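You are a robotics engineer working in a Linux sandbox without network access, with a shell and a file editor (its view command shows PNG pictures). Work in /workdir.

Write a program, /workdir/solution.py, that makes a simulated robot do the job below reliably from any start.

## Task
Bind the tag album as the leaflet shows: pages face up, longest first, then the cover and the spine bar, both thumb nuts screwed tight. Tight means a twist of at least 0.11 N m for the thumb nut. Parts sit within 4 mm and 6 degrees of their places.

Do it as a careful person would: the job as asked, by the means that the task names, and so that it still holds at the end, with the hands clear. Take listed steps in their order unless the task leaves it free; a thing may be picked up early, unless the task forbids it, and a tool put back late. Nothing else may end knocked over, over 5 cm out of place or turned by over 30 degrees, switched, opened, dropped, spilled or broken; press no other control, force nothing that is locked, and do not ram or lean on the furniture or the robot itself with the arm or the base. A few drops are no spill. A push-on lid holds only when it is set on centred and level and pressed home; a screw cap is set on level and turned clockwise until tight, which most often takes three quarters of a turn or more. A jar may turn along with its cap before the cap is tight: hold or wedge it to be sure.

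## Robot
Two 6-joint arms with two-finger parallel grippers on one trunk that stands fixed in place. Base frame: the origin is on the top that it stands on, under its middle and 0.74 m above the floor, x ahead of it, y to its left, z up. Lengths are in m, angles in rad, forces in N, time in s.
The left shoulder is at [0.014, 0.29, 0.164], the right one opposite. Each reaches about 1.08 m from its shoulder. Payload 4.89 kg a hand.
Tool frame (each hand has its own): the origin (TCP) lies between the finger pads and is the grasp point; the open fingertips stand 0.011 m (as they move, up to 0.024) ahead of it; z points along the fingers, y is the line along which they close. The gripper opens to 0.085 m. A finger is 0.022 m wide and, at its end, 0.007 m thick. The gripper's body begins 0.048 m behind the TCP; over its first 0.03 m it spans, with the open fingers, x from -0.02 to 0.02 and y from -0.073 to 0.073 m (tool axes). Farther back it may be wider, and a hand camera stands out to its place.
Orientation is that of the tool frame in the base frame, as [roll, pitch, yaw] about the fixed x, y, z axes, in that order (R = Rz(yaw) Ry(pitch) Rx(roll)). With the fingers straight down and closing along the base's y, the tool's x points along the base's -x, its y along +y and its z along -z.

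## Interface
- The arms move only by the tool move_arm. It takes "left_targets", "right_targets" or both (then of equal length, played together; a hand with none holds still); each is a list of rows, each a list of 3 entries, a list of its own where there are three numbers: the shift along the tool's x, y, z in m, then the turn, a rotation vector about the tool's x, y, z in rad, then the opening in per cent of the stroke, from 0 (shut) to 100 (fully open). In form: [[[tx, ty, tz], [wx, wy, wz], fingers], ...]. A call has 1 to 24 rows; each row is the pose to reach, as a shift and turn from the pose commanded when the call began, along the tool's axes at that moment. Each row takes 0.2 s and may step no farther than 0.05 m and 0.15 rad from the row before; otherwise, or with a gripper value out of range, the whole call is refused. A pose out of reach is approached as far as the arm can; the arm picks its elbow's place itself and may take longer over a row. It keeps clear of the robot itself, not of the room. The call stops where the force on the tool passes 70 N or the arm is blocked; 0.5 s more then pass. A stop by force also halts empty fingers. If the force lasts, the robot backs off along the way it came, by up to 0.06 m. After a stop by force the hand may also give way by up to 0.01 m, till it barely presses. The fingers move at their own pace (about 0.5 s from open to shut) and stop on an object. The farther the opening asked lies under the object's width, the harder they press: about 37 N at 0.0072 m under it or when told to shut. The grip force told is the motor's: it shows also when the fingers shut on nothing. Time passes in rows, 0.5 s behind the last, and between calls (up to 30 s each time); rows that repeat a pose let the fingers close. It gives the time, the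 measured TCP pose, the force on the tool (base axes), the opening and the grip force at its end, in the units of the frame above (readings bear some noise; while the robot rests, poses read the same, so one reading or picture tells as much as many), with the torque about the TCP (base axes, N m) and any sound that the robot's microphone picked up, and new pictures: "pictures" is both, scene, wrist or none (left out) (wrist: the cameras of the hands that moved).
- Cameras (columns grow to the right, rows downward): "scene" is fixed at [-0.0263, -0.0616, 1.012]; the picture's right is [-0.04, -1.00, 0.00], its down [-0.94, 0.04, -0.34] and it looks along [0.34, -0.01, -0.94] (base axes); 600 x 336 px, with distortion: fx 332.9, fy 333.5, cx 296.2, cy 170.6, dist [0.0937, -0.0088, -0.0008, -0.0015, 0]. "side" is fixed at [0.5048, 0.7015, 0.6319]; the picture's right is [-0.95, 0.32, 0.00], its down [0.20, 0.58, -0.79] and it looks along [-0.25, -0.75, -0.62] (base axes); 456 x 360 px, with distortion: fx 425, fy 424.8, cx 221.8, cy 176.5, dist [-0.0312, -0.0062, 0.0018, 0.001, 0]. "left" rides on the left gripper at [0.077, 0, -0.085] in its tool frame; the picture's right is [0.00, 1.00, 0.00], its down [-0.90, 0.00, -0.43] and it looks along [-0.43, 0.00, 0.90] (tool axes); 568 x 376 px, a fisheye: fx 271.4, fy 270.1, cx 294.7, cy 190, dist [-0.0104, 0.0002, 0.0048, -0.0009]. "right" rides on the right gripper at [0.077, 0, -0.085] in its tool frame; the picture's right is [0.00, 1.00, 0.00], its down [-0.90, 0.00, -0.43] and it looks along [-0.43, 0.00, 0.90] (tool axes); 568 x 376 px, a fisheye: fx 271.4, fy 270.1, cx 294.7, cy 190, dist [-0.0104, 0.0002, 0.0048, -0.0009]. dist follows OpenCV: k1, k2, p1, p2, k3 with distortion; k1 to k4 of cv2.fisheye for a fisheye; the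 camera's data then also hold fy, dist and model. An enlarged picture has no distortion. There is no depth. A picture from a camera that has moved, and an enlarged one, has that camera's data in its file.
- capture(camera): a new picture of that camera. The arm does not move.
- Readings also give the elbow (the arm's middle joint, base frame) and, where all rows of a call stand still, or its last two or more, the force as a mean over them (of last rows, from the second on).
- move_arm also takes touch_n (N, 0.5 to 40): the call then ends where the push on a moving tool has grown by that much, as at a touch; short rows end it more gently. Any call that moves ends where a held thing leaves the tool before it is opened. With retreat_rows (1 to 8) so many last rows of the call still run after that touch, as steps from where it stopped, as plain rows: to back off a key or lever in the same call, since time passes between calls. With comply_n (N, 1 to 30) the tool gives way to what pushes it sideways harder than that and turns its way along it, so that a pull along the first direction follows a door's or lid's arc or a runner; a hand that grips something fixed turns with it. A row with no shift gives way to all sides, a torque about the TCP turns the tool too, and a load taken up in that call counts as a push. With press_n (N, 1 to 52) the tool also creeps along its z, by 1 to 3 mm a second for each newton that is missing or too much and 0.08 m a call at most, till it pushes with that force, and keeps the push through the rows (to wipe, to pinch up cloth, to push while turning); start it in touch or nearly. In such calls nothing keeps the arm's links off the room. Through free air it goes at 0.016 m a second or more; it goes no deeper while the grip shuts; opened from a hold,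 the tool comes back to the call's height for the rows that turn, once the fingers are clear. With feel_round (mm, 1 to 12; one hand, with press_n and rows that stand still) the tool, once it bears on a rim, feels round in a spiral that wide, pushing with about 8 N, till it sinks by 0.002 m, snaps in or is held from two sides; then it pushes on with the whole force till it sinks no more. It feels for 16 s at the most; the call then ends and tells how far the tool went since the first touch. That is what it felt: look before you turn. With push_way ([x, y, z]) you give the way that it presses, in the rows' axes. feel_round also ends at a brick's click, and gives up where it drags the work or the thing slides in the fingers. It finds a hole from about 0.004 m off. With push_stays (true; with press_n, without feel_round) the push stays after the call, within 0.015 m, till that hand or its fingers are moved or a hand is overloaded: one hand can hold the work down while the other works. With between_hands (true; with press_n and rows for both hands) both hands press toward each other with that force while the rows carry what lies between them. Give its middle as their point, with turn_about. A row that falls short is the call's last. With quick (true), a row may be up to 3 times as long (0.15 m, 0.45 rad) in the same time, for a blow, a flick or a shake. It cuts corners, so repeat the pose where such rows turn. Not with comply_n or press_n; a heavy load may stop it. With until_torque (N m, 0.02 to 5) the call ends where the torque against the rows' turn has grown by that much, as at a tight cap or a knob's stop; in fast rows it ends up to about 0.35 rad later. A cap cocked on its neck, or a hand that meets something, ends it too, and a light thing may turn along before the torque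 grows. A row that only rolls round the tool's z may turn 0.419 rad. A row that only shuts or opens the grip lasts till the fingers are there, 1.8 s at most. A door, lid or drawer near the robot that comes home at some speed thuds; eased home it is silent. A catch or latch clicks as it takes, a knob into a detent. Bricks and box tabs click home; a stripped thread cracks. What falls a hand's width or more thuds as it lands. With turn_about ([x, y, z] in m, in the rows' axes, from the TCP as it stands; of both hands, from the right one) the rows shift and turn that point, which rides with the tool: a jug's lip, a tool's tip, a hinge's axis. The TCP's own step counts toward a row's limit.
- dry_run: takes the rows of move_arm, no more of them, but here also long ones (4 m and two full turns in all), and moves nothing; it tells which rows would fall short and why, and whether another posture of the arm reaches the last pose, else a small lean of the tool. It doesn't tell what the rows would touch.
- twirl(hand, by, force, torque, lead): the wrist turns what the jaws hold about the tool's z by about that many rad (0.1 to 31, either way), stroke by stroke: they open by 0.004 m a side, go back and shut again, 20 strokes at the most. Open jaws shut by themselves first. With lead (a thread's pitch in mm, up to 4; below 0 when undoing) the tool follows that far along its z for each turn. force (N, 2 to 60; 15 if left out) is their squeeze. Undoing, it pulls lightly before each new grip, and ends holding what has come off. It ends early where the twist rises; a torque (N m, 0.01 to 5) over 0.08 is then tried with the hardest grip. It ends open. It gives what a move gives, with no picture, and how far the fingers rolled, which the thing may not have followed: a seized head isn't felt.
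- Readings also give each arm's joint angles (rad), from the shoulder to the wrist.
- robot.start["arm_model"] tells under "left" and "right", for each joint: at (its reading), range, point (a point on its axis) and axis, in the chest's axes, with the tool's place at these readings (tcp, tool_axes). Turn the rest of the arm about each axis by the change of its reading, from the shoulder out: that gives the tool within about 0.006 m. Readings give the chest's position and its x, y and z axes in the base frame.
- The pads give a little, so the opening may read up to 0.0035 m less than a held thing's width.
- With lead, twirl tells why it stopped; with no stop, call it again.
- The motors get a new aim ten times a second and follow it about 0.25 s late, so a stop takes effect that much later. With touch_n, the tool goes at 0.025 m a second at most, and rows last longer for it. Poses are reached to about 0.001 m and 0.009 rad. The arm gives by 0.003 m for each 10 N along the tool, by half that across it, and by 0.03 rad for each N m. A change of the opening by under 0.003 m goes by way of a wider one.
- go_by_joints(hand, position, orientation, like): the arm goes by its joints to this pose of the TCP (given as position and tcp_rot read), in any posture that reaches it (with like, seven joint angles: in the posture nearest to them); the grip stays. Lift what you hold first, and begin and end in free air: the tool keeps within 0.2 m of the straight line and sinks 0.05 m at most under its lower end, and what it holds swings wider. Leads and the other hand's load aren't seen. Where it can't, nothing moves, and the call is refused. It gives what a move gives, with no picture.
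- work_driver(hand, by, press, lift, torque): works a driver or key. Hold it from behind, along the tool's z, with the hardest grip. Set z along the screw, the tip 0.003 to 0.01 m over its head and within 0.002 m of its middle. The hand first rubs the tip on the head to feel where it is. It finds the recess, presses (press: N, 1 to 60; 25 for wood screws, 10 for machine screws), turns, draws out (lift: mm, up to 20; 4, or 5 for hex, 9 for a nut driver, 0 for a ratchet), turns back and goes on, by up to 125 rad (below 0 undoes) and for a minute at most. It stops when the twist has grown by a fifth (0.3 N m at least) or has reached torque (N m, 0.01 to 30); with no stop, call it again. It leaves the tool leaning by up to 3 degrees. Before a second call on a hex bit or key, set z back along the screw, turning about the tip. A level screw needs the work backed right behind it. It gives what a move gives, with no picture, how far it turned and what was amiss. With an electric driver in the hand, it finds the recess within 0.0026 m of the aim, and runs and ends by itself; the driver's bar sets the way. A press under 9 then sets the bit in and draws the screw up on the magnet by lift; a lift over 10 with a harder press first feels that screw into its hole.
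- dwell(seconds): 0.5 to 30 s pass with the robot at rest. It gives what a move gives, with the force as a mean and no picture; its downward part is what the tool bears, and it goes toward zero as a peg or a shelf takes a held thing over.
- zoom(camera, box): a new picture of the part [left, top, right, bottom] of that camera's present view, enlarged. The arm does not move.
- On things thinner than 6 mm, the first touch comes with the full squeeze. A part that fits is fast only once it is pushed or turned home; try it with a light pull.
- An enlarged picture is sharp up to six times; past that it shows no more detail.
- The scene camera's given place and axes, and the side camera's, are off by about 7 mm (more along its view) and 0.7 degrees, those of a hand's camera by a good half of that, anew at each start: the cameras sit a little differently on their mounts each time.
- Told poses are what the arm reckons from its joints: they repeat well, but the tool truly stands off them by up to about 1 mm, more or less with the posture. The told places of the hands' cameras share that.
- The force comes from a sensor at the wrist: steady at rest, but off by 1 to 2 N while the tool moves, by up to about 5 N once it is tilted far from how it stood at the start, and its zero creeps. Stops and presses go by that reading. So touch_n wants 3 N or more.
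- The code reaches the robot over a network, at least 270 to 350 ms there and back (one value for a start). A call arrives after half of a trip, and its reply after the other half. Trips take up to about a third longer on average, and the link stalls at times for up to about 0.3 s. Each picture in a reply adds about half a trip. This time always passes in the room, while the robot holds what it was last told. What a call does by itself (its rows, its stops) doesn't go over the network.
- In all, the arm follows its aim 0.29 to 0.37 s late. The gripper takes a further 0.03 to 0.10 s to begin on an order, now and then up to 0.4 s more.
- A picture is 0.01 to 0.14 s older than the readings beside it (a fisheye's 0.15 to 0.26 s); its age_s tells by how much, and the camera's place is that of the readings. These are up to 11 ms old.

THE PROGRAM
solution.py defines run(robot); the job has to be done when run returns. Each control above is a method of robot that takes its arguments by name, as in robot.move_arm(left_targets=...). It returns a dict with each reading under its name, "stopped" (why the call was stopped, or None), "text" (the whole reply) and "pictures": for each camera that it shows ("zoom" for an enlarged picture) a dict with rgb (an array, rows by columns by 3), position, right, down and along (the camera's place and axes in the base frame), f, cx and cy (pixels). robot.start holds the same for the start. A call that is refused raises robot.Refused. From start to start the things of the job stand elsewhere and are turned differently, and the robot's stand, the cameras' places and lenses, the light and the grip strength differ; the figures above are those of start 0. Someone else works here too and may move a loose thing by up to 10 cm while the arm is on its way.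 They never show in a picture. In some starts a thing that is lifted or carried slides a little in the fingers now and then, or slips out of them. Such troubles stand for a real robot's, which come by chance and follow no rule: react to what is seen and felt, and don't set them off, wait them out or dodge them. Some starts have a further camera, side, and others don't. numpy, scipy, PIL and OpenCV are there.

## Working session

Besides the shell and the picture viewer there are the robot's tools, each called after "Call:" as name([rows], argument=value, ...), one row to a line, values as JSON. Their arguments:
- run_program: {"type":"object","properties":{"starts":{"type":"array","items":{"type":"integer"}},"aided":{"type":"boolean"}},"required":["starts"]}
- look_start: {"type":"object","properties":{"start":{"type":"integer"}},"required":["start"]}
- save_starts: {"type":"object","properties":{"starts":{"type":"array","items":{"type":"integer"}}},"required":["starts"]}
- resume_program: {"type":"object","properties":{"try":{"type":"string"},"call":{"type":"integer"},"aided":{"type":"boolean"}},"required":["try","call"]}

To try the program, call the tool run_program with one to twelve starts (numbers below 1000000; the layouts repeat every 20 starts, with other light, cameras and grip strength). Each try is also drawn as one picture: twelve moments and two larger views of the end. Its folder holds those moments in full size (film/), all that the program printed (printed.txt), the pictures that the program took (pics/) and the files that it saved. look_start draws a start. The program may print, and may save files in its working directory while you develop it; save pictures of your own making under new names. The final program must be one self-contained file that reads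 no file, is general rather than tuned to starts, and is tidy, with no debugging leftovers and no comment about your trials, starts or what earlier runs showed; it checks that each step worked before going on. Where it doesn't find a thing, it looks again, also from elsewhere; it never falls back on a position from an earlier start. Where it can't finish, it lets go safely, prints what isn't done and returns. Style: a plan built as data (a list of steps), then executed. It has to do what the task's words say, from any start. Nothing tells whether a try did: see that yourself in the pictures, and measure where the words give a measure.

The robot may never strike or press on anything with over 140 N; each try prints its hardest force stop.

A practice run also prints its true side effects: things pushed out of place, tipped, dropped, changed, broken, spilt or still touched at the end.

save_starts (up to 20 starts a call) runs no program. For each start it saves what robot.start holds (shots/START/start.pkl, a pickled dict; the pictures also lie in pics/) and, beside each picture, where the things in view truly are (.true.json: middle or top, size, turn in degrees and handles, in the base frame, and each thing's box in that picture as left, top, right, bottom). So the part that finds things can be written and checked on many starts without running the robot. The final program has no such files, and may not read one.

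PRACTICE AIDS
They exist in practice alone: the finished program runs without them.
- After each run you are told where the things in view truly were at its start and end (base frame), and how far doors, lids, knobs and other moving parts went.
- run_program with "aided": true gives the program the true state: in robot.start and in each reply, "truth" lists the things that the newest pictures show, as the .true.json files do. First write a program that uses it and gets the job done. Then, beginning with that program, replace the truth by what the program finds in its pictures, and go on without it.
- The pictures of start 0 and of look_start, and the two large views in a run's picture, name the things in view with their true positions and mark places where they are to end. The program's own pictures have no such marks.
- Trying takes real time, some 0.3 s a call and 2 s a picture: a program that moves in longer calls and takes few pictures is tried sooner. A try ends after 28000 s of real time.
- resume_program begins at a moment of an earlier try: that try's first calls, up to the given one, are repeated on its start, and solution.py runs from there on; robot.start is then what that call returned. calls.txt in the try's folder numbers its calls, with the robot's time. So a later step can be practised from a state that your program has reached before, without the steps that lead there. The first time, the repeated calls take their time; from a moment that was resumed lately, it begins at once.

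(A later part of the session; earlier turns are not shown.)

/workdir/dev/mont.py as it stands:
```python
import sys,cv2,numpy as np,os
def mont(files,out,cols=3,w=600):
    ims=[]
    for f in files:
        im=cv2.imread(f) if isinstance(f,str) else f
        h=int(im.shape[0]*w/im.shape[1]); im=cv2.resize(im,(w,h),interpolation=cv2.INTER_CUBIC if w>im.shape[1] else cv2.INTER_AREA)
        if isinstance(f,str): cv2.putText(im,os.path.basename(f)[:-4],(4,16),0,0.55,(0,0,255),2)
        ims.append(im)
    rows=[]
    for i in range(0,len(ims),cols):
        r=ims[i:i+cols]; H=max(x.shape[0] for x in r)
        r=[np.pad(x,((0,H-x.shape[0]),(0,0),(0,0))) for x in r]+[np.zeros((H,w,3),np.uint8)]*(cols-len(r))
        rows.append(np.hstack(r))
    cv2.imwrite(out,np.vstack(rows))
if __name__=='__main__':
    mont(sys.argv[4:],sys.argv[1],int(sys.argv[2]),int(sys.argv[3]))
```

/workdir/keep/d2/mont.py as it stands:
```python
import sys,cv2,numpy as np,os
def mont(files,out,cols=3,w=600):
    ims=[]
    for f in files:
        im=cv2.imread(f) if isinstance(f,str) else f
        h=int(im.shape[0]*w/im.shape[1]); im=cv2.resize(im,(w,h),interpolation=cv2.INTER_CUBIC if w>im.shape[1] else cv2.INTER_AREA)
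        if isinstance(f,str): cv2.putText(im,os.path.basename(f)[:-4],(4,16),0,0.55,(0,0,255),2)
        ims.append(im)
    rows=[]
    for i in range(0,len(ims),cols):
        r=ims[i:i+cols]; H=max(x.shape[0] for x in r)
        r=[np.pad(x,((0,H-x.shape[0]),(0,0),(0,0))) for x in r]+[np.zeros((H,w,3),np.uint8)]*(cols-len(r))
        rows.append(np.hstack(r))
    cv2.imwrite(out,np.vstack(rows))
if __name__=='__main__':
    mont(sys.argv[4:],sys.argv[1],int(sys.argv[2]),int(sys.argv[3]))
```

Call:
run_program(starts=[112,113,114,115,116,117,118,119,2003,31417,500009,777770], aided=false)

```text
start 112: the program ran to its end; ended at 946 s after 408 calls; force stops 0; side effects: none; picture: runs/028_start112/film.png
truly, at the start (base frame, m): album page middle [0.255, -0.12, 0.019], turned -90.0 degrees; album page middle [0.355, 0.31, 0.019], turned -90.0 degrees; album page middle [0.455, -0.12, 0.019], turned -90.0 degrees; album page middle [0.255, 0.31, 0.019], turned -90.0 degrees; album page middle [0.355, -0.12, 0.019], turned -90.0 degrees; album page middle [0.455, 0.31, 0.019], turned -90.0 degrees; album cover middle [0.44, 0.095, 0.019], turned -90.0 degrees; spine bar middle [0.245, 0.145, 0.019], turned 0.0 degrees; thumb nut middle [0.186, -0.164, 0.007], turned -58.0 degrees; thumb nut middle [0.157, 0.118, 0.007], turned -158.0 degrees; tag album leaflet middle [0.62, 0.095, 0.133], turned -90.0 degrees; green paper pad middle [0.635, -0.25, 0.008], turned -89.0 degrees; orange paper pad middle [0.635, -0.42, 0.013], turned -89.0 degrees; tag album board middle [0.355, 0.095, 0.009], turned -90.0 degrees; album back middle [0.325, 0.095, 0.031], turned -90.0 degrees
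truly, at the end (base frame, m): album page middle [0.326, 0.101, 0.016], turned -90.0 degrees; album page middle [0.326, 0.106, 0.02], turned -90.0 degrees; album page middle [0.326, 0.111, 0.024], turned -90.0 degrees; album page middle [0.326, 0.116, 0.028], turned -90.0 degrees; album page middle [0.325, 0.121, 0.032], turned -90.0 degrees; album page middle [0.326, 0.126, 0.036], turned -90.0 degrees; album cover middle [0.325, 0.131, 0.04], turned -90.0 degrees; spine bar middle [0.325, 0.169, 0.044], turned -90.0 degrees; thumb nut middle [0.344, 0.169, 0.053], turned -58.0 degrees; thumb nut middle [0.308, 0.169, 0.053], turned 161.0 degrees; green paper pad middle [0.635, -0.25, 0.008], turned -89.0 degrees; tag album board middle [0.355, 0.095, 0.009], turned -90.0 degrees; album back middle [0.325, 0.096, 0.031], turned -90.0 degrees; tag album leaflet middle [0.62, 0.095, 0.133], turned -90.0 degrees; orange paper pad middle [0.635, -0.42, 0.013], turned -89.0 degrees
done: make room for one hand to work
done: calibrate the right hand's camera
done: find the parts
done: measure the back with the right hand
done: calibrate the left hand's camera
done: measure the back with the left hand
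done: put page 1 on the posts
done: put page 2 on the posts
done: put page 3 on the posts
done: put page 4 on the posts
done: put page 5 on the posts
done: put page 6 on the posts
done: put the cover on
done: put the spine bar on
done: screw the first nut tight
done: screw the second nut tight
done: check the first nut again
done: take the hand away

start 113: the program ran to its end; ended at 880 s after 380 calls; force stops 0; side effects: none; picture: runs/028_start113/film.png
truly, at the start (base frame, m): album page middle [0.255, -0.12, 0.019], turned -90.0 degrees; album page middle [0.355, 0.31, 0.019], turned -90.0 degrees; album page middle [0.455, -0.12, 0.019], turned -90.0 degrees; album page middle [0.255, 0.31, 0.019], turned -90.0 degrees; album page middle [0.355, -0.12, 0.019], turned -90.0 degrees; album page middle [0.455, 0.31, 0.019], turned -90.0 degrees; album cover middle [0.44, 0.095, 0.019], turned -90.0 degrees; spine bar middle [0.245, 0.145, 0.019], turned 0.0 degrees; thumb nut middle [0.211, 0.041, 0.015], turned -14.0 degrees; thumb nut middle [0.152, 0.031, 0.007], turned 46.0 degrees; tag album leaflet middle [0.62, 0.095, 0.133], turned -90.0 degrees; green paper pad middle [0.635, -0.25, 0.008], turned -90.0 degrees; orange paper pad middle [0.635, -0.42, 0.013], turned -89.0 degrees; tag album board middle [0.355, 0.095, 0.009], turned -90.0 degrees; album back middle [0.325, 0.095, 0.031], turned -90.0 degrees; white paper pad middle [0.635, 0.44, 0.015], turned -91.0 degrees
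truly, at the end (base frame, m): album page middle [0.326, 0.101, 0.016], turned -90.0 degrees; album page middle [0.327, 0.106, 0.02], turned -90.0 degrees; album page middle [0.326, 0.111, 0.024], turned -90.0 degrees; album page middle [0.327, 0.116, 0.028], turned -90.0 degrees; album page middle [0.327, 0.121, 0.032], turned -90.0 degrees; album page middle [0.326, 0.126, 0.036], turned -90.0 degrees; album cover middle [0.327, 0.131, 0.04], turned -90.0 degrees; spine bar middle [0.326, 0.169, 0.044], turned -90.0 degrees; thumb nut middle [0.308, 0.169, 0.053], turned -43.0 degrees; thumb nut middle [0.344, 0.169, 0.053], turned 18.0 degrees; green paper pad middle [0.635, -0.25, 0.008], turned -90.0 degrees; tag album board middle [0.355, 0.095, 0.009], turned -90.0 degrees; album back middle [0.325, 0.096, 0.031], turned -90.0 degrees; tag album leaflet middle [0.62, 0.095, 0.133], turned -90.0 degrees; orange paper pad middle [0.635, -0.42, 0.013], turned -89.0 degrees
done: make room for one hand to work
done: calibrate the right hand's camera
done: find the parts
done: measure the back with the right hand
done: calibrate the left hand's camera
done: measure the back with the left hand
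done: put page 1 on the posts
done: put page 2 on the posts
done: put page 3 on the posts
done: put page 4 on the posts
done: put page 5 on the posts
done: put page 6 on the posts
done: put the cover on
done: put the spine bar on
done: screw the first nut tight
done: screw the second nut tight
done: check the first nut again
done: take the hand away

start 114: the program ran to its end; ended at 880 s after 379 calls; force stops 0; side effects: none; picture: runs/028_start114/film.png
truly, at the start (base frame, m): album page middle [0.255, -0.12, 0.019], turned -90.0 degrees; album page middle [0.355, 0.31, 0.019], turned -90.0 degrees; album page middle [0.455, -0.12, 0.019], turned -90.0 degrees; album page middle [0.255, 0.31, 0.019], turned -90.0 degrees; album page middle [0.355, -0.12, 0.019], turned -90.0 degrees; album page middle [0.455, 0.31, 0.019], turned -90.0 degrees; album cover middle [0.44, 0.095, 0.019], turned -90.0 degrees; spine bar middle [0.245, 0.145, 0.019], turned 0.0 degrees; thumb nut middle [0.208, 0.131, 0.015], turned -175.0 degrees; thumb nut middle [0.223, -0.014, 0.015], turned -153.0 degrees; tag album leaflet middle [0.62, 0.095, 0.133], turned -90.0 degrees; white paper pad middle [0.635, 0.44, 0.015], turned -91.0 degrees; green paper pad middle [0.635, -0.25, 0.008], turned -90.0 degrees; orange paper pad middle [0.635, -0.42, 0.013], turned -89.0 degrees; blue paper pad middle [0.635, 0.61, 0.011], turned -91.0 degrees; tag album board middle [0.355, 0.095, 0.009], turned -90.0 degrees
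truly, at the end (base frame, m): album page middle [0.326, 0.1, 0.016], turned -90.0 degrees; album page middle [0.325, 0.105, 0.02], turned -90.0 degrees; album page middle [0.325, 0.109, 0.024], turned -90.0 degrees; album page middle [0.325, 0.114, 0.028], turned -90.0 degrees; album page middle [0.325, 0.119, 0.032], turned -90.0 degrees; album page middle [0.326, 0.124, 0.036], turned -90.0 degrees; album cover middle [0.326, 0.129, 0.04], turned -90.0 degrees; spine bar middle [0.326, 0.167, 0.044], turned -90.0 degrees; thumb nut middle [0.307, 0.167, 0.053], turned 149.0 degrees; thumb nut middle [0.343, 0.167, 0.053], turned 178.0 degrees; green paper pad middle [0.635, -0.25, 0.008], turned -90.0 degrees; tag album board middle [0.355, 0.095, 0.009], turned -90.0 degrees; album back middle [0.325, 0.094, 0.031], turned -90.0 degrees; tag album leaflet middle [0.62, 0.095, 0.133], turned -90.0 degrees; orange paper pad middle [0.635, -0.42, 0.013], turned -89.0 degrees
done: make room for one hand to work
done: calibrate the right hand's camera
done: find the parts
done: measure the back with the right hand
done: calibrate the left hand's camera
done: measure the back with the left hand
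done: put page 1 on the posts
done: put page 2 on the posts
done: put page 3 on the posts
done: put page 4 on the posts
done: put page 5 on the posts
done: put page 6 on the posts
done: put the cover on
done: put the spine bar on
done: screw the first nut tight
done: screw the second nut tight
done: check the first nut again
done: take the hand away

start 115: the program ran to its end; ended at 1006 s after 474 calls; force stops 0; side effects: none; picture: runs/028_start115/film.png
truly, at the start (base frame, m): album page middle [0.205, -0.12, 0.019], turned -90.0 degrees; album page middle [0.305, 0.31, 0.019], turned -90.0 degrees; album page middle [0.405, -0.12, 0.019], turned -90.0 degrees; album page middle [0.205, 0.31, 0.019], turned -90.0 degrees; album page middle [0.305, -0.12, 0.019], turned -90.0 degrees; album page middle [0.405, 0.31, 0.019], turned -90.0 degrees; album cover middle [0.39, 0.095, 0.019], turned -90.0 degrees; spine bar middle [0.195, 0.145, 0.019], turned 0.0 degrees; thumb nut middle [0.131, 0.177, 0.009], turned -131.0 degrees; thumb nut middle [0.095, 0.105, 0.007], turned 31.0 degrees; tag album leaflet middle [0.57, 0.095, 0.133], turned -90.0 degrees; green paper pad middle [0.585, -0.25, 0.008], turned -90.0 degrees; orange paper pad middle [0.585, -0.42, 0.013], turned -89.0 degrees; white paper pad middle [0.585, 0.44, 0.015], turned -91.0 degrees; tag album board middle [0.305, 0.095, 0.009], turned -90.0 degrees; album back middle [0.275, 0.095, 0.031], turned -90.0 degrees
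truly, at the end (base frame, m): album page middle [0.276, 0.101, 0.016], turned -90.0 degrees; album page middle [0.277, 0.106, 0.02], turned -89.0 degrees; album page middle [0.276, 0.111, 0.024], turned -89.0 degrees; album page middle [0.277, 0.116, 0.028], turned -89.0 degrees; album page middle [0.276, 0.121, 0.032], turned -89.0 degrees; album page middle [0.277, 0.126, 0.036], turned -89.0 degrees; album cover middle [0.276, 0.131, 0.04], turned -89.0 degrees; spine bar middle [0.275, 0.169, 0.044], turned -89.0 degrees; thumb nut middle [0.294, 0.169, 0.053], turned 78.0 degrees; thumb nut middle [0.258, 0.169, 0.053], turned -12.0 degrees; green paper pad middle [0.585, -0.25, 0.008], turned -90.0 degrees; tag album leaflet middle [0.57, 0.095, 0.133], turned -90.0 degrees; orange paper pad middle [0.585, -0.42, 0.013], turned -89.0 degrees; tag album board middle [0.305, 0.095, 0.009], turned -90.0 degrees; album back middle [0.275, 0.096, 0.031], turned -90.0 degrees
done: make room for one hand to work
done: calibrate the right hand's camera
done: find the parts
done: measure the back with the right hand
done: calibrate the left hand's camera
done: measure the back with the left hand
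done: put page 1 on the posts
done: put page 2 on the posts
done: put page 3 on the posts
done: put page 4 on the posts
done: put page 5 on the posts
done: put page 6 on the posts
done: put the cover on
done: put the spine bar on
trouble (screw the first nut tight): something is in the fingers' way
trouble (screw the first nut tight): something is in the fingers' way
done: screw the first nut tight
done: screw the second nut tight
done: check the first nut again
done: take the hand away

start 116: the program ran to its end; ended at 866 s after 381 calls; force stops 0; side effects: none; picture: runs/028_start116/film.png
truly, at the start (base frame, m): album page middle [0.255, -0.12, 0.019], turned -90.0 degrees; album page middle [0.355, 0.31, 0.019], turned -90.0 degrees; album page middle [0.455, -0.12, 0.019], turned -90.0 degrees; album page middle [0.255, 0.31, 0.019], turned -90.0 degrees; album page middle [0.355, -0.12, 0.019], turned -90.0 degrees; album page middle [0.455, 0.31, 0.019], turned -90.0 degrees; album cover middle [0.44, 0.095, 0.019], turned -90.0 degrees; spine bar middle [0.245, 0.145, 0.019], turned 0.0 degrees; thumb nut middle [0.377, -0.215, 0.015], turned 97.0 degrees; thumb nut middle [0.199, 0.327, 0.015], turned 152.0 degrees; tag album leaflet middle [0.62, 0.095, 0.133], turned -90.0 degrees; tag album board middle [0.355, 0.095, 0.009], turned -90.0 degrees; album back middle [0.325, 0.095, 0.031], turned -90.0 degrees; green paper pad middle [0.635, -0.25, 0.008], turned -90.0 degrees; orange paper pad middle [0.635, -0.42, 0.013], turned -89.0 degrees; white paper pad middle [0.635, 0.44, 0.015], turned -91.0 degrees
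truly, at the end (base frame, m): album page middle [0.326, 0.101, 0.016], turned -90.0 degrees; album page middle [0.326, 0.106, 0.02], turned -90.0 degrees; album page middle [0.326, 0.111, 0.024], turned -90.0 degrees; album page middle [0.326, 0.116, 0.028], turned -90.0 degrees; album page middle [0.325, 0.12, 0.032], turned -90.0 degrees; album page middle [0.326, 0.125, 0.036], turned -90.0 degrees; album cover middle [0.326, 0.131, 0.04], turned -89.0 degrees; spine bar middle [0.325, 0.169, 0.044], turned -89.0 degrees; thumb nut middle [0.344, 0.169, 0.053], turned 114.0 degrees; thumb nut middle [0.308, 0.169, 0.053], turned 98.0 degrees; green paper pad middle [0.635, -0.25, 0.008], turned -90.0 degrees; tag album board middle [0.355, 0.095, 0.009], turned -90.0 degrees; album back middle [0.326, 0.096, 0.031], turned -90.0 degrees; tag album leaflet middle [0.62, 0.095, 0.133], turned -90.0 degrees; orange paper pad middle [0.635, -0.42, 0.013], turned -89.0 degrees
done: make room for one hand to work
done: calibrate the right hand's camera
done: find the parts
done: measure the back with the right hand
done: calibrate the left hand's camera
done: measure the back with the left hand
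done: put page 1 on the posts
done: put page 2 on the posts
done: put page 3 on the posts
done: put page 4 on the posts
done: put page 5 on the posts
done: put page 6 on the posts
done: put the cover on
done: put the spine bar on
done: screw the first nut tight
done: screw the second nut tight
done: check the first nut again
done: take the hand away

start 117: the program ran to its end; ended at 936 s after 421 calls; force stops 0; side effects: none; picture: runs/028_start117/film.png
truly, at the start (base frame, m): album page middle [0.255, -0.22, 0.019], turned -90.0 degrees; album page middle [0.355, 0.21, 0.019], turned -90.0 degrees; album page middle [0.455, -0.22, 0.019], turned -90.0 degrees; album page middle [0.255, 0.21, 0.019], turned -90.0 degrees; album page middle [0.355, -0.22, 0.019], turned -90.0 degrees; album page middle [0.455, 0.21, 0.019], turned -90.0 degrees; album cover middle [0.44, -0.005, 0.019], turned -90.0 degrees; spine bar middle [0.245, 0.045, 0.019], turned 0.0 degrees; thumb nut middle [0.096, -0.005, 0.007], turned -20.0 degrees; thumb nut middle [0.087, 0.062, 0.007], turned -108.0 degrees; tag album leaflet middle [0.62, -0.005, 0.133], turned -90.0 degrees; tag album board middle [0.355, -0.005, 0.009], turned -90.0 degrees; album back middle [0.325, -0.005, 0.031], turned -90.0 degrees; orange paper pad middle [0.635, -0.52, 0.013], turned -89.0 degrees; green paper pad middle [0.635, -0.35, 0.008], turned -89.0 degrees
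truly, at the end (base frame, m): album page middle [0.326, 0.001, 0.016], turned -90.0 degrees; album page middle [0.326, 0.006, 0.02], turned -90.0 degrees; album page middle [0.325, 0.011, 0.024], turned -90.0 degrees; album page middle [0.325, 0.016, 0.028], turned -90.0 degrees; album page middle [0.326, 0.021, 0.032], turned -90.0 degrees; album page middle [0.325, 0.026, 0.036], turned -90.0 degrees; album cover middle [0.326, 0.031, 0.04], turned -90.0 degrees; spine bar middle [0.326, 0.069, 0.044], turned 90.0 degrees; thumb nut middle [0.344, 0.069, 0.053], turned 31.0 degrees; thumb nut middle [0.308, 0.069, 0.053], turned 160.0 degrees; tag album board middle [0.355, -0.005, 0.009], turned -90.0 degrees; album back middle [0.325, -0.004, 0.031], turned -90.0 degrees; tag album leaflet middle [0.62, -0.005, 0.133], turned -90.0 degrees; green paper pad middle [0.635, -0.35, 0.008], turned -89.0 degrees
done: make room for one hand to work
done: calibrate the right hand's camera
done: find the parts
done: measure the back with the right hand
done: calibrate the left hand's camera
done: measure the back with the left hand
done: put page 1 on the posts
done: put page 2 on the posts
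done: put page 3 on the posts
done: put page 4 on the posts
done: put page 5 on the posts
done: put page 6 on the posts
done: put the cover on
done: put the spine bar on
done: screw the first nut tight
done: screw the second nut tight
done: check the first nut again
done: take the hand away

start 118: the program ran to its end; ended at 787 s after 339 calls; force stops 0; side effects: none; picture: runs/028_start118/film.png
truly, at the start (base frame, m): album page middle [0.255, -0.12, 0.019], turned -90.0 degrees; album page middle [0.355, 0.31, 0.019], turned -90.0 degrees; album page middle [0.455, -0.12, 0.019], turned -90.0 degrees; album page middle [0.255, 0.31, 0.019], turned -90.0 degrees; album page middle [0.355, -0.12, 0.019], turned -90.0 degrees; album page middle [0.455, 0.31, 0.019], turned -90.0 degrees; album cover middle [0.44, 0.095, 0.019], turned -90.0 degrees; spine bar middle [0.245, 0.145, 0.019], turned 0.0 degrees; thumb nut middle [0.266, 0.046, 0.015], turned 87.0 degrees; thumb nut middle [0.248, 0.199, 0.015], turned -5.0 degrees; tag album leaflet middle [0.62, 0.095, 0.133], turned -90.0 degrees; green paper pad middle [0.635, -0.25, 0.008], turned -89.0 degrees; orange paper pad middle [0.635, -0.42, 0.013], turned -89.0 degrees; white paper pad middle [0.635, 0.44, 0.015], turned -91.0 degrees; tag album board middle [0.355, 0.095, 0.009], turned -90.0 degrees; album back middle [0.325, 0.095, 0.031], turned -90.0 degrees
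truly, at the end (base frame, m): album page middle [0.326, 0.101, 0.016], turned -90.0 degrees; album page middle [0.326, 0.105, 0.02], turned -90.0 degrees; album page middle [0.325, 0.111, 0.024], turned -90.0 degrees; album page middle [0.326, 0.116, 0.028], turned -90.0 degrees; album page middle [0.326, 0.121, 0.032], turned -90.0 degrees; album page middle [0.326, 0.126, 0.036], turned -90.0 degrees; album cover middle [0.325, 0.131, 0.04], turned -90.0 degrees; spine bar middle [0.326, 0.169, 0.044], turned -90.0 degrees; thumb nut middle [0.343, 0.169, 0.053], turned 61.0 degrees; thumb nut middle [0.307, 0.169, 0.053], turned 178.0 degrees; green paper pad middle [0.635, -0.25, 0.008], turned -89.0 degrees; tag album board middle [0.355, 0.095, 0.009], turned -90.0 degrees; album back middle [0.325, 0.096, 0.031], turned -90.0 degrees; tag album leaflet middle [0.62, 0.095, 0.133], turned -90.0 degrees; orange paper pad middle [0.635, -0.42, 0.013], turned -89.0 degrees
done: make room for one hand to work
done: calibrate the right hand's camera
done: find the parts
done: measure the back with the right hand
done: calibrate the left hand's camera
done: measure the back with the left hand
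done: put page 1 on the posts
done: put page 2 on the posts
done: put page 3 on the posts
done: put page 4 on the posts
done: put page 5 on the posts
done: put page 6 on the posts
done: put the cover on
done: put the spine bar on
done: screw the first nut tight
done: screw the second nut tight
done: check the first nut again
done: take the hand away

start 119: the program ran to its end; ended at 829 s after 365 calls; force stops 0; side effects: none; picture: runs/028_start119/film.png
truly, at the start (base frame, m): album page middle [0.255, -0.12, 0.019], turned -90.0 degrees; album page middle [0.355, 0.31, 0.019], turned -90.0 degrees; album page middle [0.455, -0.12, 0.019], turned -90.0 degrees; album page middle [0.255, 0.31, 0.019], turned -90.0 degrees; album page middle [0.355, -0.12, 0.019], turned -90.0 degrees; album page middle [0.455, 0.31, 0.019], turned -90.0 degrees; album cover middle [0.44, 0.095, 0.019], turned -90.0 degrees; spine bar middle [0.245, 0.145, 0.019], turned 0.0 degrees; thumb nut middle [0.349, -0.025, 0.015], turned 127.0 degrees; thumb nut middle [0.207, -0.009, 0.015], turned 91.0 degrees; orange paper pad middle [0.635, -0.42, 0.013], turned -89.0 degrees; tag album leaflet middle [0.62, 0.095, 0.133], turned -90.0 degrees; green paper pad middle [0.635, -0.25, 0.008], turned -89.0 degrees; white paper pad middle [0.635, 0.44, 0.015], turned -91.0 degrees; tag album board middle [0.355, 0.095, 0.009], turned -90.0 degrees; blue paper pad middle [0.635, 0.61, 0.011], turned -91.0 degrees
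truly, at the end (base frame, m): album page middle [0.326, 0.101, 0.016], turned -90.0 degrees; album page middle [0.326, 0.106, 0.02], turned -90.0 degrees; album page middle [0.326, 0.111, 0.024], turned -90.0 degrees; album page middle [0.326, 0.116, 0.028], turned -90.0 degrees; album page middle [0.326, 0.121, 0.032], turned -90.0 degrees; album page middle [0.326, 0.126, 0.036], turned -89.0 degrees; album cover middle [0.326, 0.131, 0.04], turned -89.0 degrees; spine bar middle [0.325, 0.169, 0.044], turned -89.0 degrees; thumb nut middle [0.344, 0.169, 0.053], turned 119.0 degrees; thumb nut middle [0.308, 0.169, 0.053], turned 68.0 degrees; green paper pad middle [0.635, -0.25, 0.008], turned -89.0 degrees; tag album board middle [0.355, 0.095, 0.009], turned -90.0 degrees; album back middle [0.325, 0.096, 0.031], turned -90.0 degrees; tag album leaflet middle [0.62, 0.095, 0.133], turned -90.0 degrees; orange paper pad middle [0.635, -0.42, 0.013], turned -89.0 degrees
done: make room for one hand to work
done: calibrate the right hand's camera
done: find the parts
done: measure the back with the right hand
done: calibrate the left hand's camera
done: measure the back with the left hand
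trouble (put page 1 on the posts): the part slipped out of the fingers
done: put page 1 on the posts
done: put page 2 on the posts
done: put page 3 on the posts
done: put page 4 on the posts
done: put page 5 on the posts
done: put page 6 on the posts
done: put the cover on
done: put the spine bar on
done: screw the first nut tight
done: screw the second nut tight
done: check the first nut again
done: take the hand away

start 2003: the program ran to its end; ended at 889 s after 402 calls; force stops 0; side effects: none; picture: runs/028_start2003/film.png
truly, at the start (base frame, m): album page middle [0.255, -0.12, 0.019], turned -90.0 degrees; album page middle [0.355, 0.31, 0.019], turned -90.0 degrees; album page middle [0.455, -0.12, 0.019], turned -90.0 degrees; album page middle [0.255, 0.31, 0.019], turned -90.0 degrees; album page middle [0.355, -0.12, 0.019], turned -90.0 degrees; album page middle [0.455, 0.31, 0.019], turned -90.0 degrees; album cover middle [0.44, 0.095, 0.019], turned -90.0 degrees; spine bar middle [0.245, 0.145, 0.019], turned 0.0 degrees; thumb nut middle [0.382, 0.074, 0.015], turned -52.0 degrees; thumb nut middle [0.166, 0.039, 0.007], turned 175.0 degrees; tag album leaflet middle [0.62, 0.095, 0.133], turned -90.0 degrees; tag album board middle [0.355, 0.095, 0.009], turned -90.0 degrees; green paper pad middle [0.635, -0.25, 0.008], turned -90.0 degrees; album back middle [0.325, 0.095, 0.031], turned -90.0 degrees; white paper pad middle [0.635, 0.44, 0.015], turned -91.0 degrees; orange paper pad middle [0.635, -0.42, 0.013], turned -89.0 degrees
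truly, at the end (base frame, m): album page middle [0.326, 0.1, 0.016], turned -90.0 degrees; album page middle [0.326, 0.105, 0.02], turned -90.0 degrees; album page middle [0.326, 0.11, 0.024], turned -90.0 degrees; album page middle [0.327, 0.115, 0.028], turned -89.0 degrees; album page middle [0.326, 0.12, 0.032], turned -89.0 degrees; album page middle [0.326, 0.125, 0.036], turned -90.0 degrees; album cover middle [0.326, 0.13, 0.04], turned -90.0 degrees; spine bar middle [0.326, 0.168, 0.044], turned -90.0 degrees; thumb nut middle [0.344, 0.168, 0.053], turned -83.0 degrees; thumb nut middle [0.308, 0.168, 0.053], turned 133.0 degrees; green paper pad middle [0.635, -0.25, 0.008], turned -90.0 degrees; tag album board middle [0.355, 0.095, 0.009], turned -90.0 degrees; album back middle [0.325, 0.095, 0.031], turned -90.0 degrees; tag album leaflet middle [0.62, 0.095, 0.133], turned -90.0 degrees; orange paper pad middle [0.635, -0.42, 0.013], turned -89.0 degrees
done: make room for one hand to work
done: calibrate the right hand's camera
done: find the parts
done: measure the back with the right hand
done: calibrate the left hand's camera
done: measure the back with the left hand
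done: put page 1 on the posts
done: put page 2 on the posts
trouble (put page 3 on the posts): the part slipped out of the fingers
done: put page 3 on the posts
done: put page 4 on the posts
done: put page 5 on the posts
done: put page 6 on the posts
done: put the cover on
done: put the spine bar on
done: screw the first nut tight
done: screw the second nut tight
done: check the first nut again
done: take the hand away

start 31417: the program ran to its end; ended at 972 s after 455 calls; force stops 0; side effects: none; picture: runs/028_start31417/film.png
truly, at the start (base frame, m): album page middle [0.255, -0.22, 0.019], turned -90.0 degrees; album page middle [0.355, 0.21, 0.019], turned -90.0 degrees; album page middle [0.455, -0.22, 0.019], turned -90.0 degrees; album page middle [0.255, 0.21, 0.019], turned -90.0 degrees; album page middle [0.355, -0.22, 0.019], turned -90.0 degrees; album page middle [0.455, 0.21, 0.019], turned -90.0 degrees; album cover middle [0.44, -0.005, 0.019], turned -90.0 degrees; spine bar middle [0.245, 0.045, 0.019], turned 0.0 degrees; thumb nut middle [0.096, -0.005, 0.007], turned -20.0 degrees; thumb nut middle [0.087, 0.062, 0.007], turned -108.0 degrees; tag album leaflet middle [0.62, -0.005, 0.133], turned -90.0 degrees; orange paper pad middle [0.635, -0.52, 0.013], turned -89.0 degrees; green paper pad middle [0.635, -0.35, 0.008], turned -89.0 degrees; tag album board middle [0.355, -0.005, 0.009], turned -90.0 degrees; album back middle [0.325, -0.005, 0.031], turned -90.0 degrees
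truly, at the end (base frame, m): album page middle [0.325, 0.0, 0.016], turned -91.0 degrees; album page middle [0.324, 0.005, 0.02], turned -91.0 degrees; album page middle [0.325, 0.01, 0.024], turned -91.0 degrees; album page middle [0.325, 0.015, 0.028], turned -91.0 degrees; album page middle [0.326, 0.02, 0.032], turned -90.0 degrees; album page middle [0.326, 0.025, 0.036], turned -90.0 degrees; album cover middle [0.326, 0.03, 0.04], turned -89.0 degrees; spine bar middle [0.326, 0.068, 0.044], turned 90.0 degrees; thumb nut middle [0.343, 0.068, 0.053], turned 51.0 degrees; thumb nut middle [0.308, 0.068, 0.053], turned 117.0 degrees; album back middle [0.325, -0.005, 0.031], turned -90.0 degrees; tag album board middle [0.355, -0.005, 0.009], turned -90.0 degrees; tag album leaflet middle [0.62, -0.005, 0.133], turned -90.0 degrees; green paper pad middle [0.635, -0.35, 0.008], turned -89.0 degrees
done: make room for one hand to work
done: calibrate the right hand's camera
done: find the parts
done: measure the back with the right hand
done: calibrate the left hand's camera
done: measure the back with the left hand
done: put page 1 on the posts
done: put page 2 on the posts
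done: put page 3 on the posts
done: put page 4 on the posts
done: put page 5 on the posts
done: put page 6 on the posts
done: put the cover on
done: put the spine bar on
done: screw the first nut tight
done: screw the second nut tight
done: check the first nut again
done: take the hand away

start 500009: the program ran to its end; ended at 908 s after 402 calls; force stops 0; side effects: none; picture: runs/028_start500009/film.png
truly, at the start (base frame, m): album page middle [0.205, -0.17, 0.019], turned -90.0 degrees; album page middle [0.305, 0.26, 0.019], turned -90.0 degrees; album page middle [0.405, -0.17, 0.019], turned -90.0 degrees; album page middle [0.205, 0.26, 0.019], turned -90.0 degrees; album page middle [0.305, -0.17, 0.019], turned -90.0 degrees; album page middle [0.405, 0.26, 0.019], turned -90.0 degrees; album cover middle [0.39, 0.045, 0.019], turned -90.0 degrees; spine bar middle [0.195, 0.095, 0.019], turned 0.0 degrees; thumb nut middle [0.248, 0.166, 0.015], turned -37.0 degrees; thumb nut middle [0.089, 0.009, 0.007], turned -154.0 degrees; green paper pad middle [0.585, -0.3, 0.008], turned -90.0 degrees; tag album leaflet middle [0.572, 0.029, 0.133], turned -90.0 degrees; orange paper pad middle [0.585, -0.47, 0.013], turned -89.0 degrees; white paper pad middle [0.585, 0.39, 0.015], turned -91.0 degrees; tag album board middle [0.305, 0.045, 0.009], turned -90.0 degrees; album back middle [0.275, 0.045, 0.031], turned -90.0 degrees
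truly, at the end (base frame, m): album page middle [0.275, 0.051, 0.016], turned -90.0 degrees; album page middle [0.276, 0.055, 0.02], turned -90.0 degrees; album page middle [0.276, 0.061, 0.024], turned -90.0 degrees; album page middle [0.276, 0.065, 0.028], turned -90.0 degrees; album page middle [0.276, 0.071, 0.032], turned -90.0 degrees; album page middle [0.275, 0.076, 0.036], turned -90.0 degrees; album cover middle [0.276, 0.08, 0.04], turned -90.0 degrees; spine bar middle [0.275, 0.118, 0.044], turned -90.0 degrees; thumb nut middle [0.294, 0.118, 0.053], turned -83.0 degrees; thumb nut middle [0.258, 0.119, 0.053], turned 110.0 degrees; tag album leaflet middle [0.572, 0.029, 0.133], turned -90.0 degrees; green paper pad middle [0.585, -0.3, 0.008], turned -90.0 degrees; tag album board middle [0.305, 0.045, 0.009], turned -90.0 degrees; album back middle [0.275, 0.045, 0.031], turned -90.0 degrees; orange paper pad middle [0.585, -0.47, 0.013], turned -89.0 degrees
done: make room for one hand to work
done: calibrate the right hand's camera
done: find the parts
done: measure the back with the right hand
done: calibrate the left hand's camera
done: measure the back with the left hand
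done: put page 1 on the posts
done: put page 2 on the posts
done: put page 3 on the posts
done: put page 4 on the posts
done: put page 5 on the posts
done: put page 6 on the posts
done: put the cover on
done: put the spine bar on
done: screw the first nut tight
done: screw the second nut tight
done: check the first nut again
done: take the hand away

start 777770: the program ran to its end; ended at 964 s after 437 calls; force stops 0; side effects: none; picture: runs/028_start777770/film.png
truly, at the start (base frame, m): album page middle [0.255, -0.12, 0.019], turned -90.0 degrees; album page middle [0.355, 0.31, 0.019], turned -90.0 degrees; album page middle [0.455, -0.12, 0.019], turned -90.0 degrees; album page middle [0.255, 0.31, 0.019], turned -90.0 degrees; album page middle [0.355, -0.12, 0.019], turned -90.0 degrees; album page middle [0.455, 0.31, 0.019], turned -90.0 degrees; album cover middle [0.44, 0.095, 0.019], turned -90.0 degrees; spine bar middle [0.245, 0.145, 0.019], turned 0.0 degrees; thumb nut middle [0.444, 0.225, 0.015], turned -48.0 degrees; thumb nut middle [0.182, 0.174, 0.009], turned -95.0 degrees; tag album leaflet middle [0.62, 0.095, 0.133], turned -90.0 degrees; green paper pad middle [0.635, -0.25, 0.008], turned -90.0 degrees; white paper pad middle [0.635, 0.44, 0.015], turned -91.0 degrees; tag album board middle [0.355, 0.095, 0.009], turned -90.0 degrees; orange paper pad middle [0.635, -0.42, 0.013], turned -89.0 degrees; album back middle [0.325, 0.095, 0.031], turned -90.0 degrees
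truly, at the end (base frame, m): album page middle [0.327, 0.101, 0.016], turned -89.0 degrees; album page middle [0.326, 0.106, 0.02], turned -89.0 degrees; album page middle [0.325, 0.111, 0.024], turned -90.0 degrees; album page middle [0.326, 0.116, 0.028], turned -90.0 degrees; album page middle [0.326, 0.121, 0.032], turned -90.0 degrees; album page middle [0.325, 0.126, 0.036], turned -90.0 degrees; album cover middle [0.325, 0.131, 0.04], turned -90.0 degrees; spine bar middle [0.326, 0.169, 0.044], turned -90.0 degrees; thumb nut middle [0.307, 0.169, 0.053], turned -146.0 degrees; thumb nut middle [0.343, 0.168, 0.053], turned -134.0 degrees; green paper pad middle [0.635, -0.25, 0.008], turned -90.0 degrees; tag album board middle [0.355, 0.095, 0.009], turned -90.0 degrees; album back middle [0.325, 0.096, 0.031], turned -90.0 degrees; tag album leaflet middle [0.62, 0.095, 0.133], turned -90.0 degrees; orange paper pad middle [0.635, -0.42, 0.013], turned -89.0 degrees
done: make room for one hand to work
done: calibrate the right hand's camera
done: find the parts
done: measure the back with the right hand
done: calibrate the left hand's camera
done: measure the back with the left hand
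done: put page 1 on the posts
done: put page 2 on the posts
done: put page 3 on the posts
done: put page 4 on the posts
done: put page 5 on the posts
done: put page 6 on the posts
done: put the cover on
done: put the spine bar on
trouble (screw the first nut tight): the nut is no longer where it was
done: screw the first nut tight
done: screw the second nut tight
done: check the first nut again
done: take the hand away
```

```bash
cd /workdir/runs; f() { (cd $1/pics; ls *.png | sed -n "$2"); }; (cd 028_start119/pics; python3 /workdir/dev/mont.py /tmp/m1.png 6 250 $(ls *zoom.png | sed -n '22,33p')); (cd 028_start2003/pics; python3 /workdir/dev/mont.py /tmp/m2.png 6 250 $(ls *zoom.png | sed -n '29,40p')); (cd 028_start115/pics; python3 /workdir/dev/mont.py /tmp/m3.png 6 250 $(ls *zoom.png | sed -n '50,73p')); python3 -c "
import cv2,numpy as np
cv2.imwrite('/tmp/m.png',np.vstack([cv2.imread('/tmp/m1.png'),cv2.imread('/tmp/m2.png')]))"
```

```text
(no output)
```

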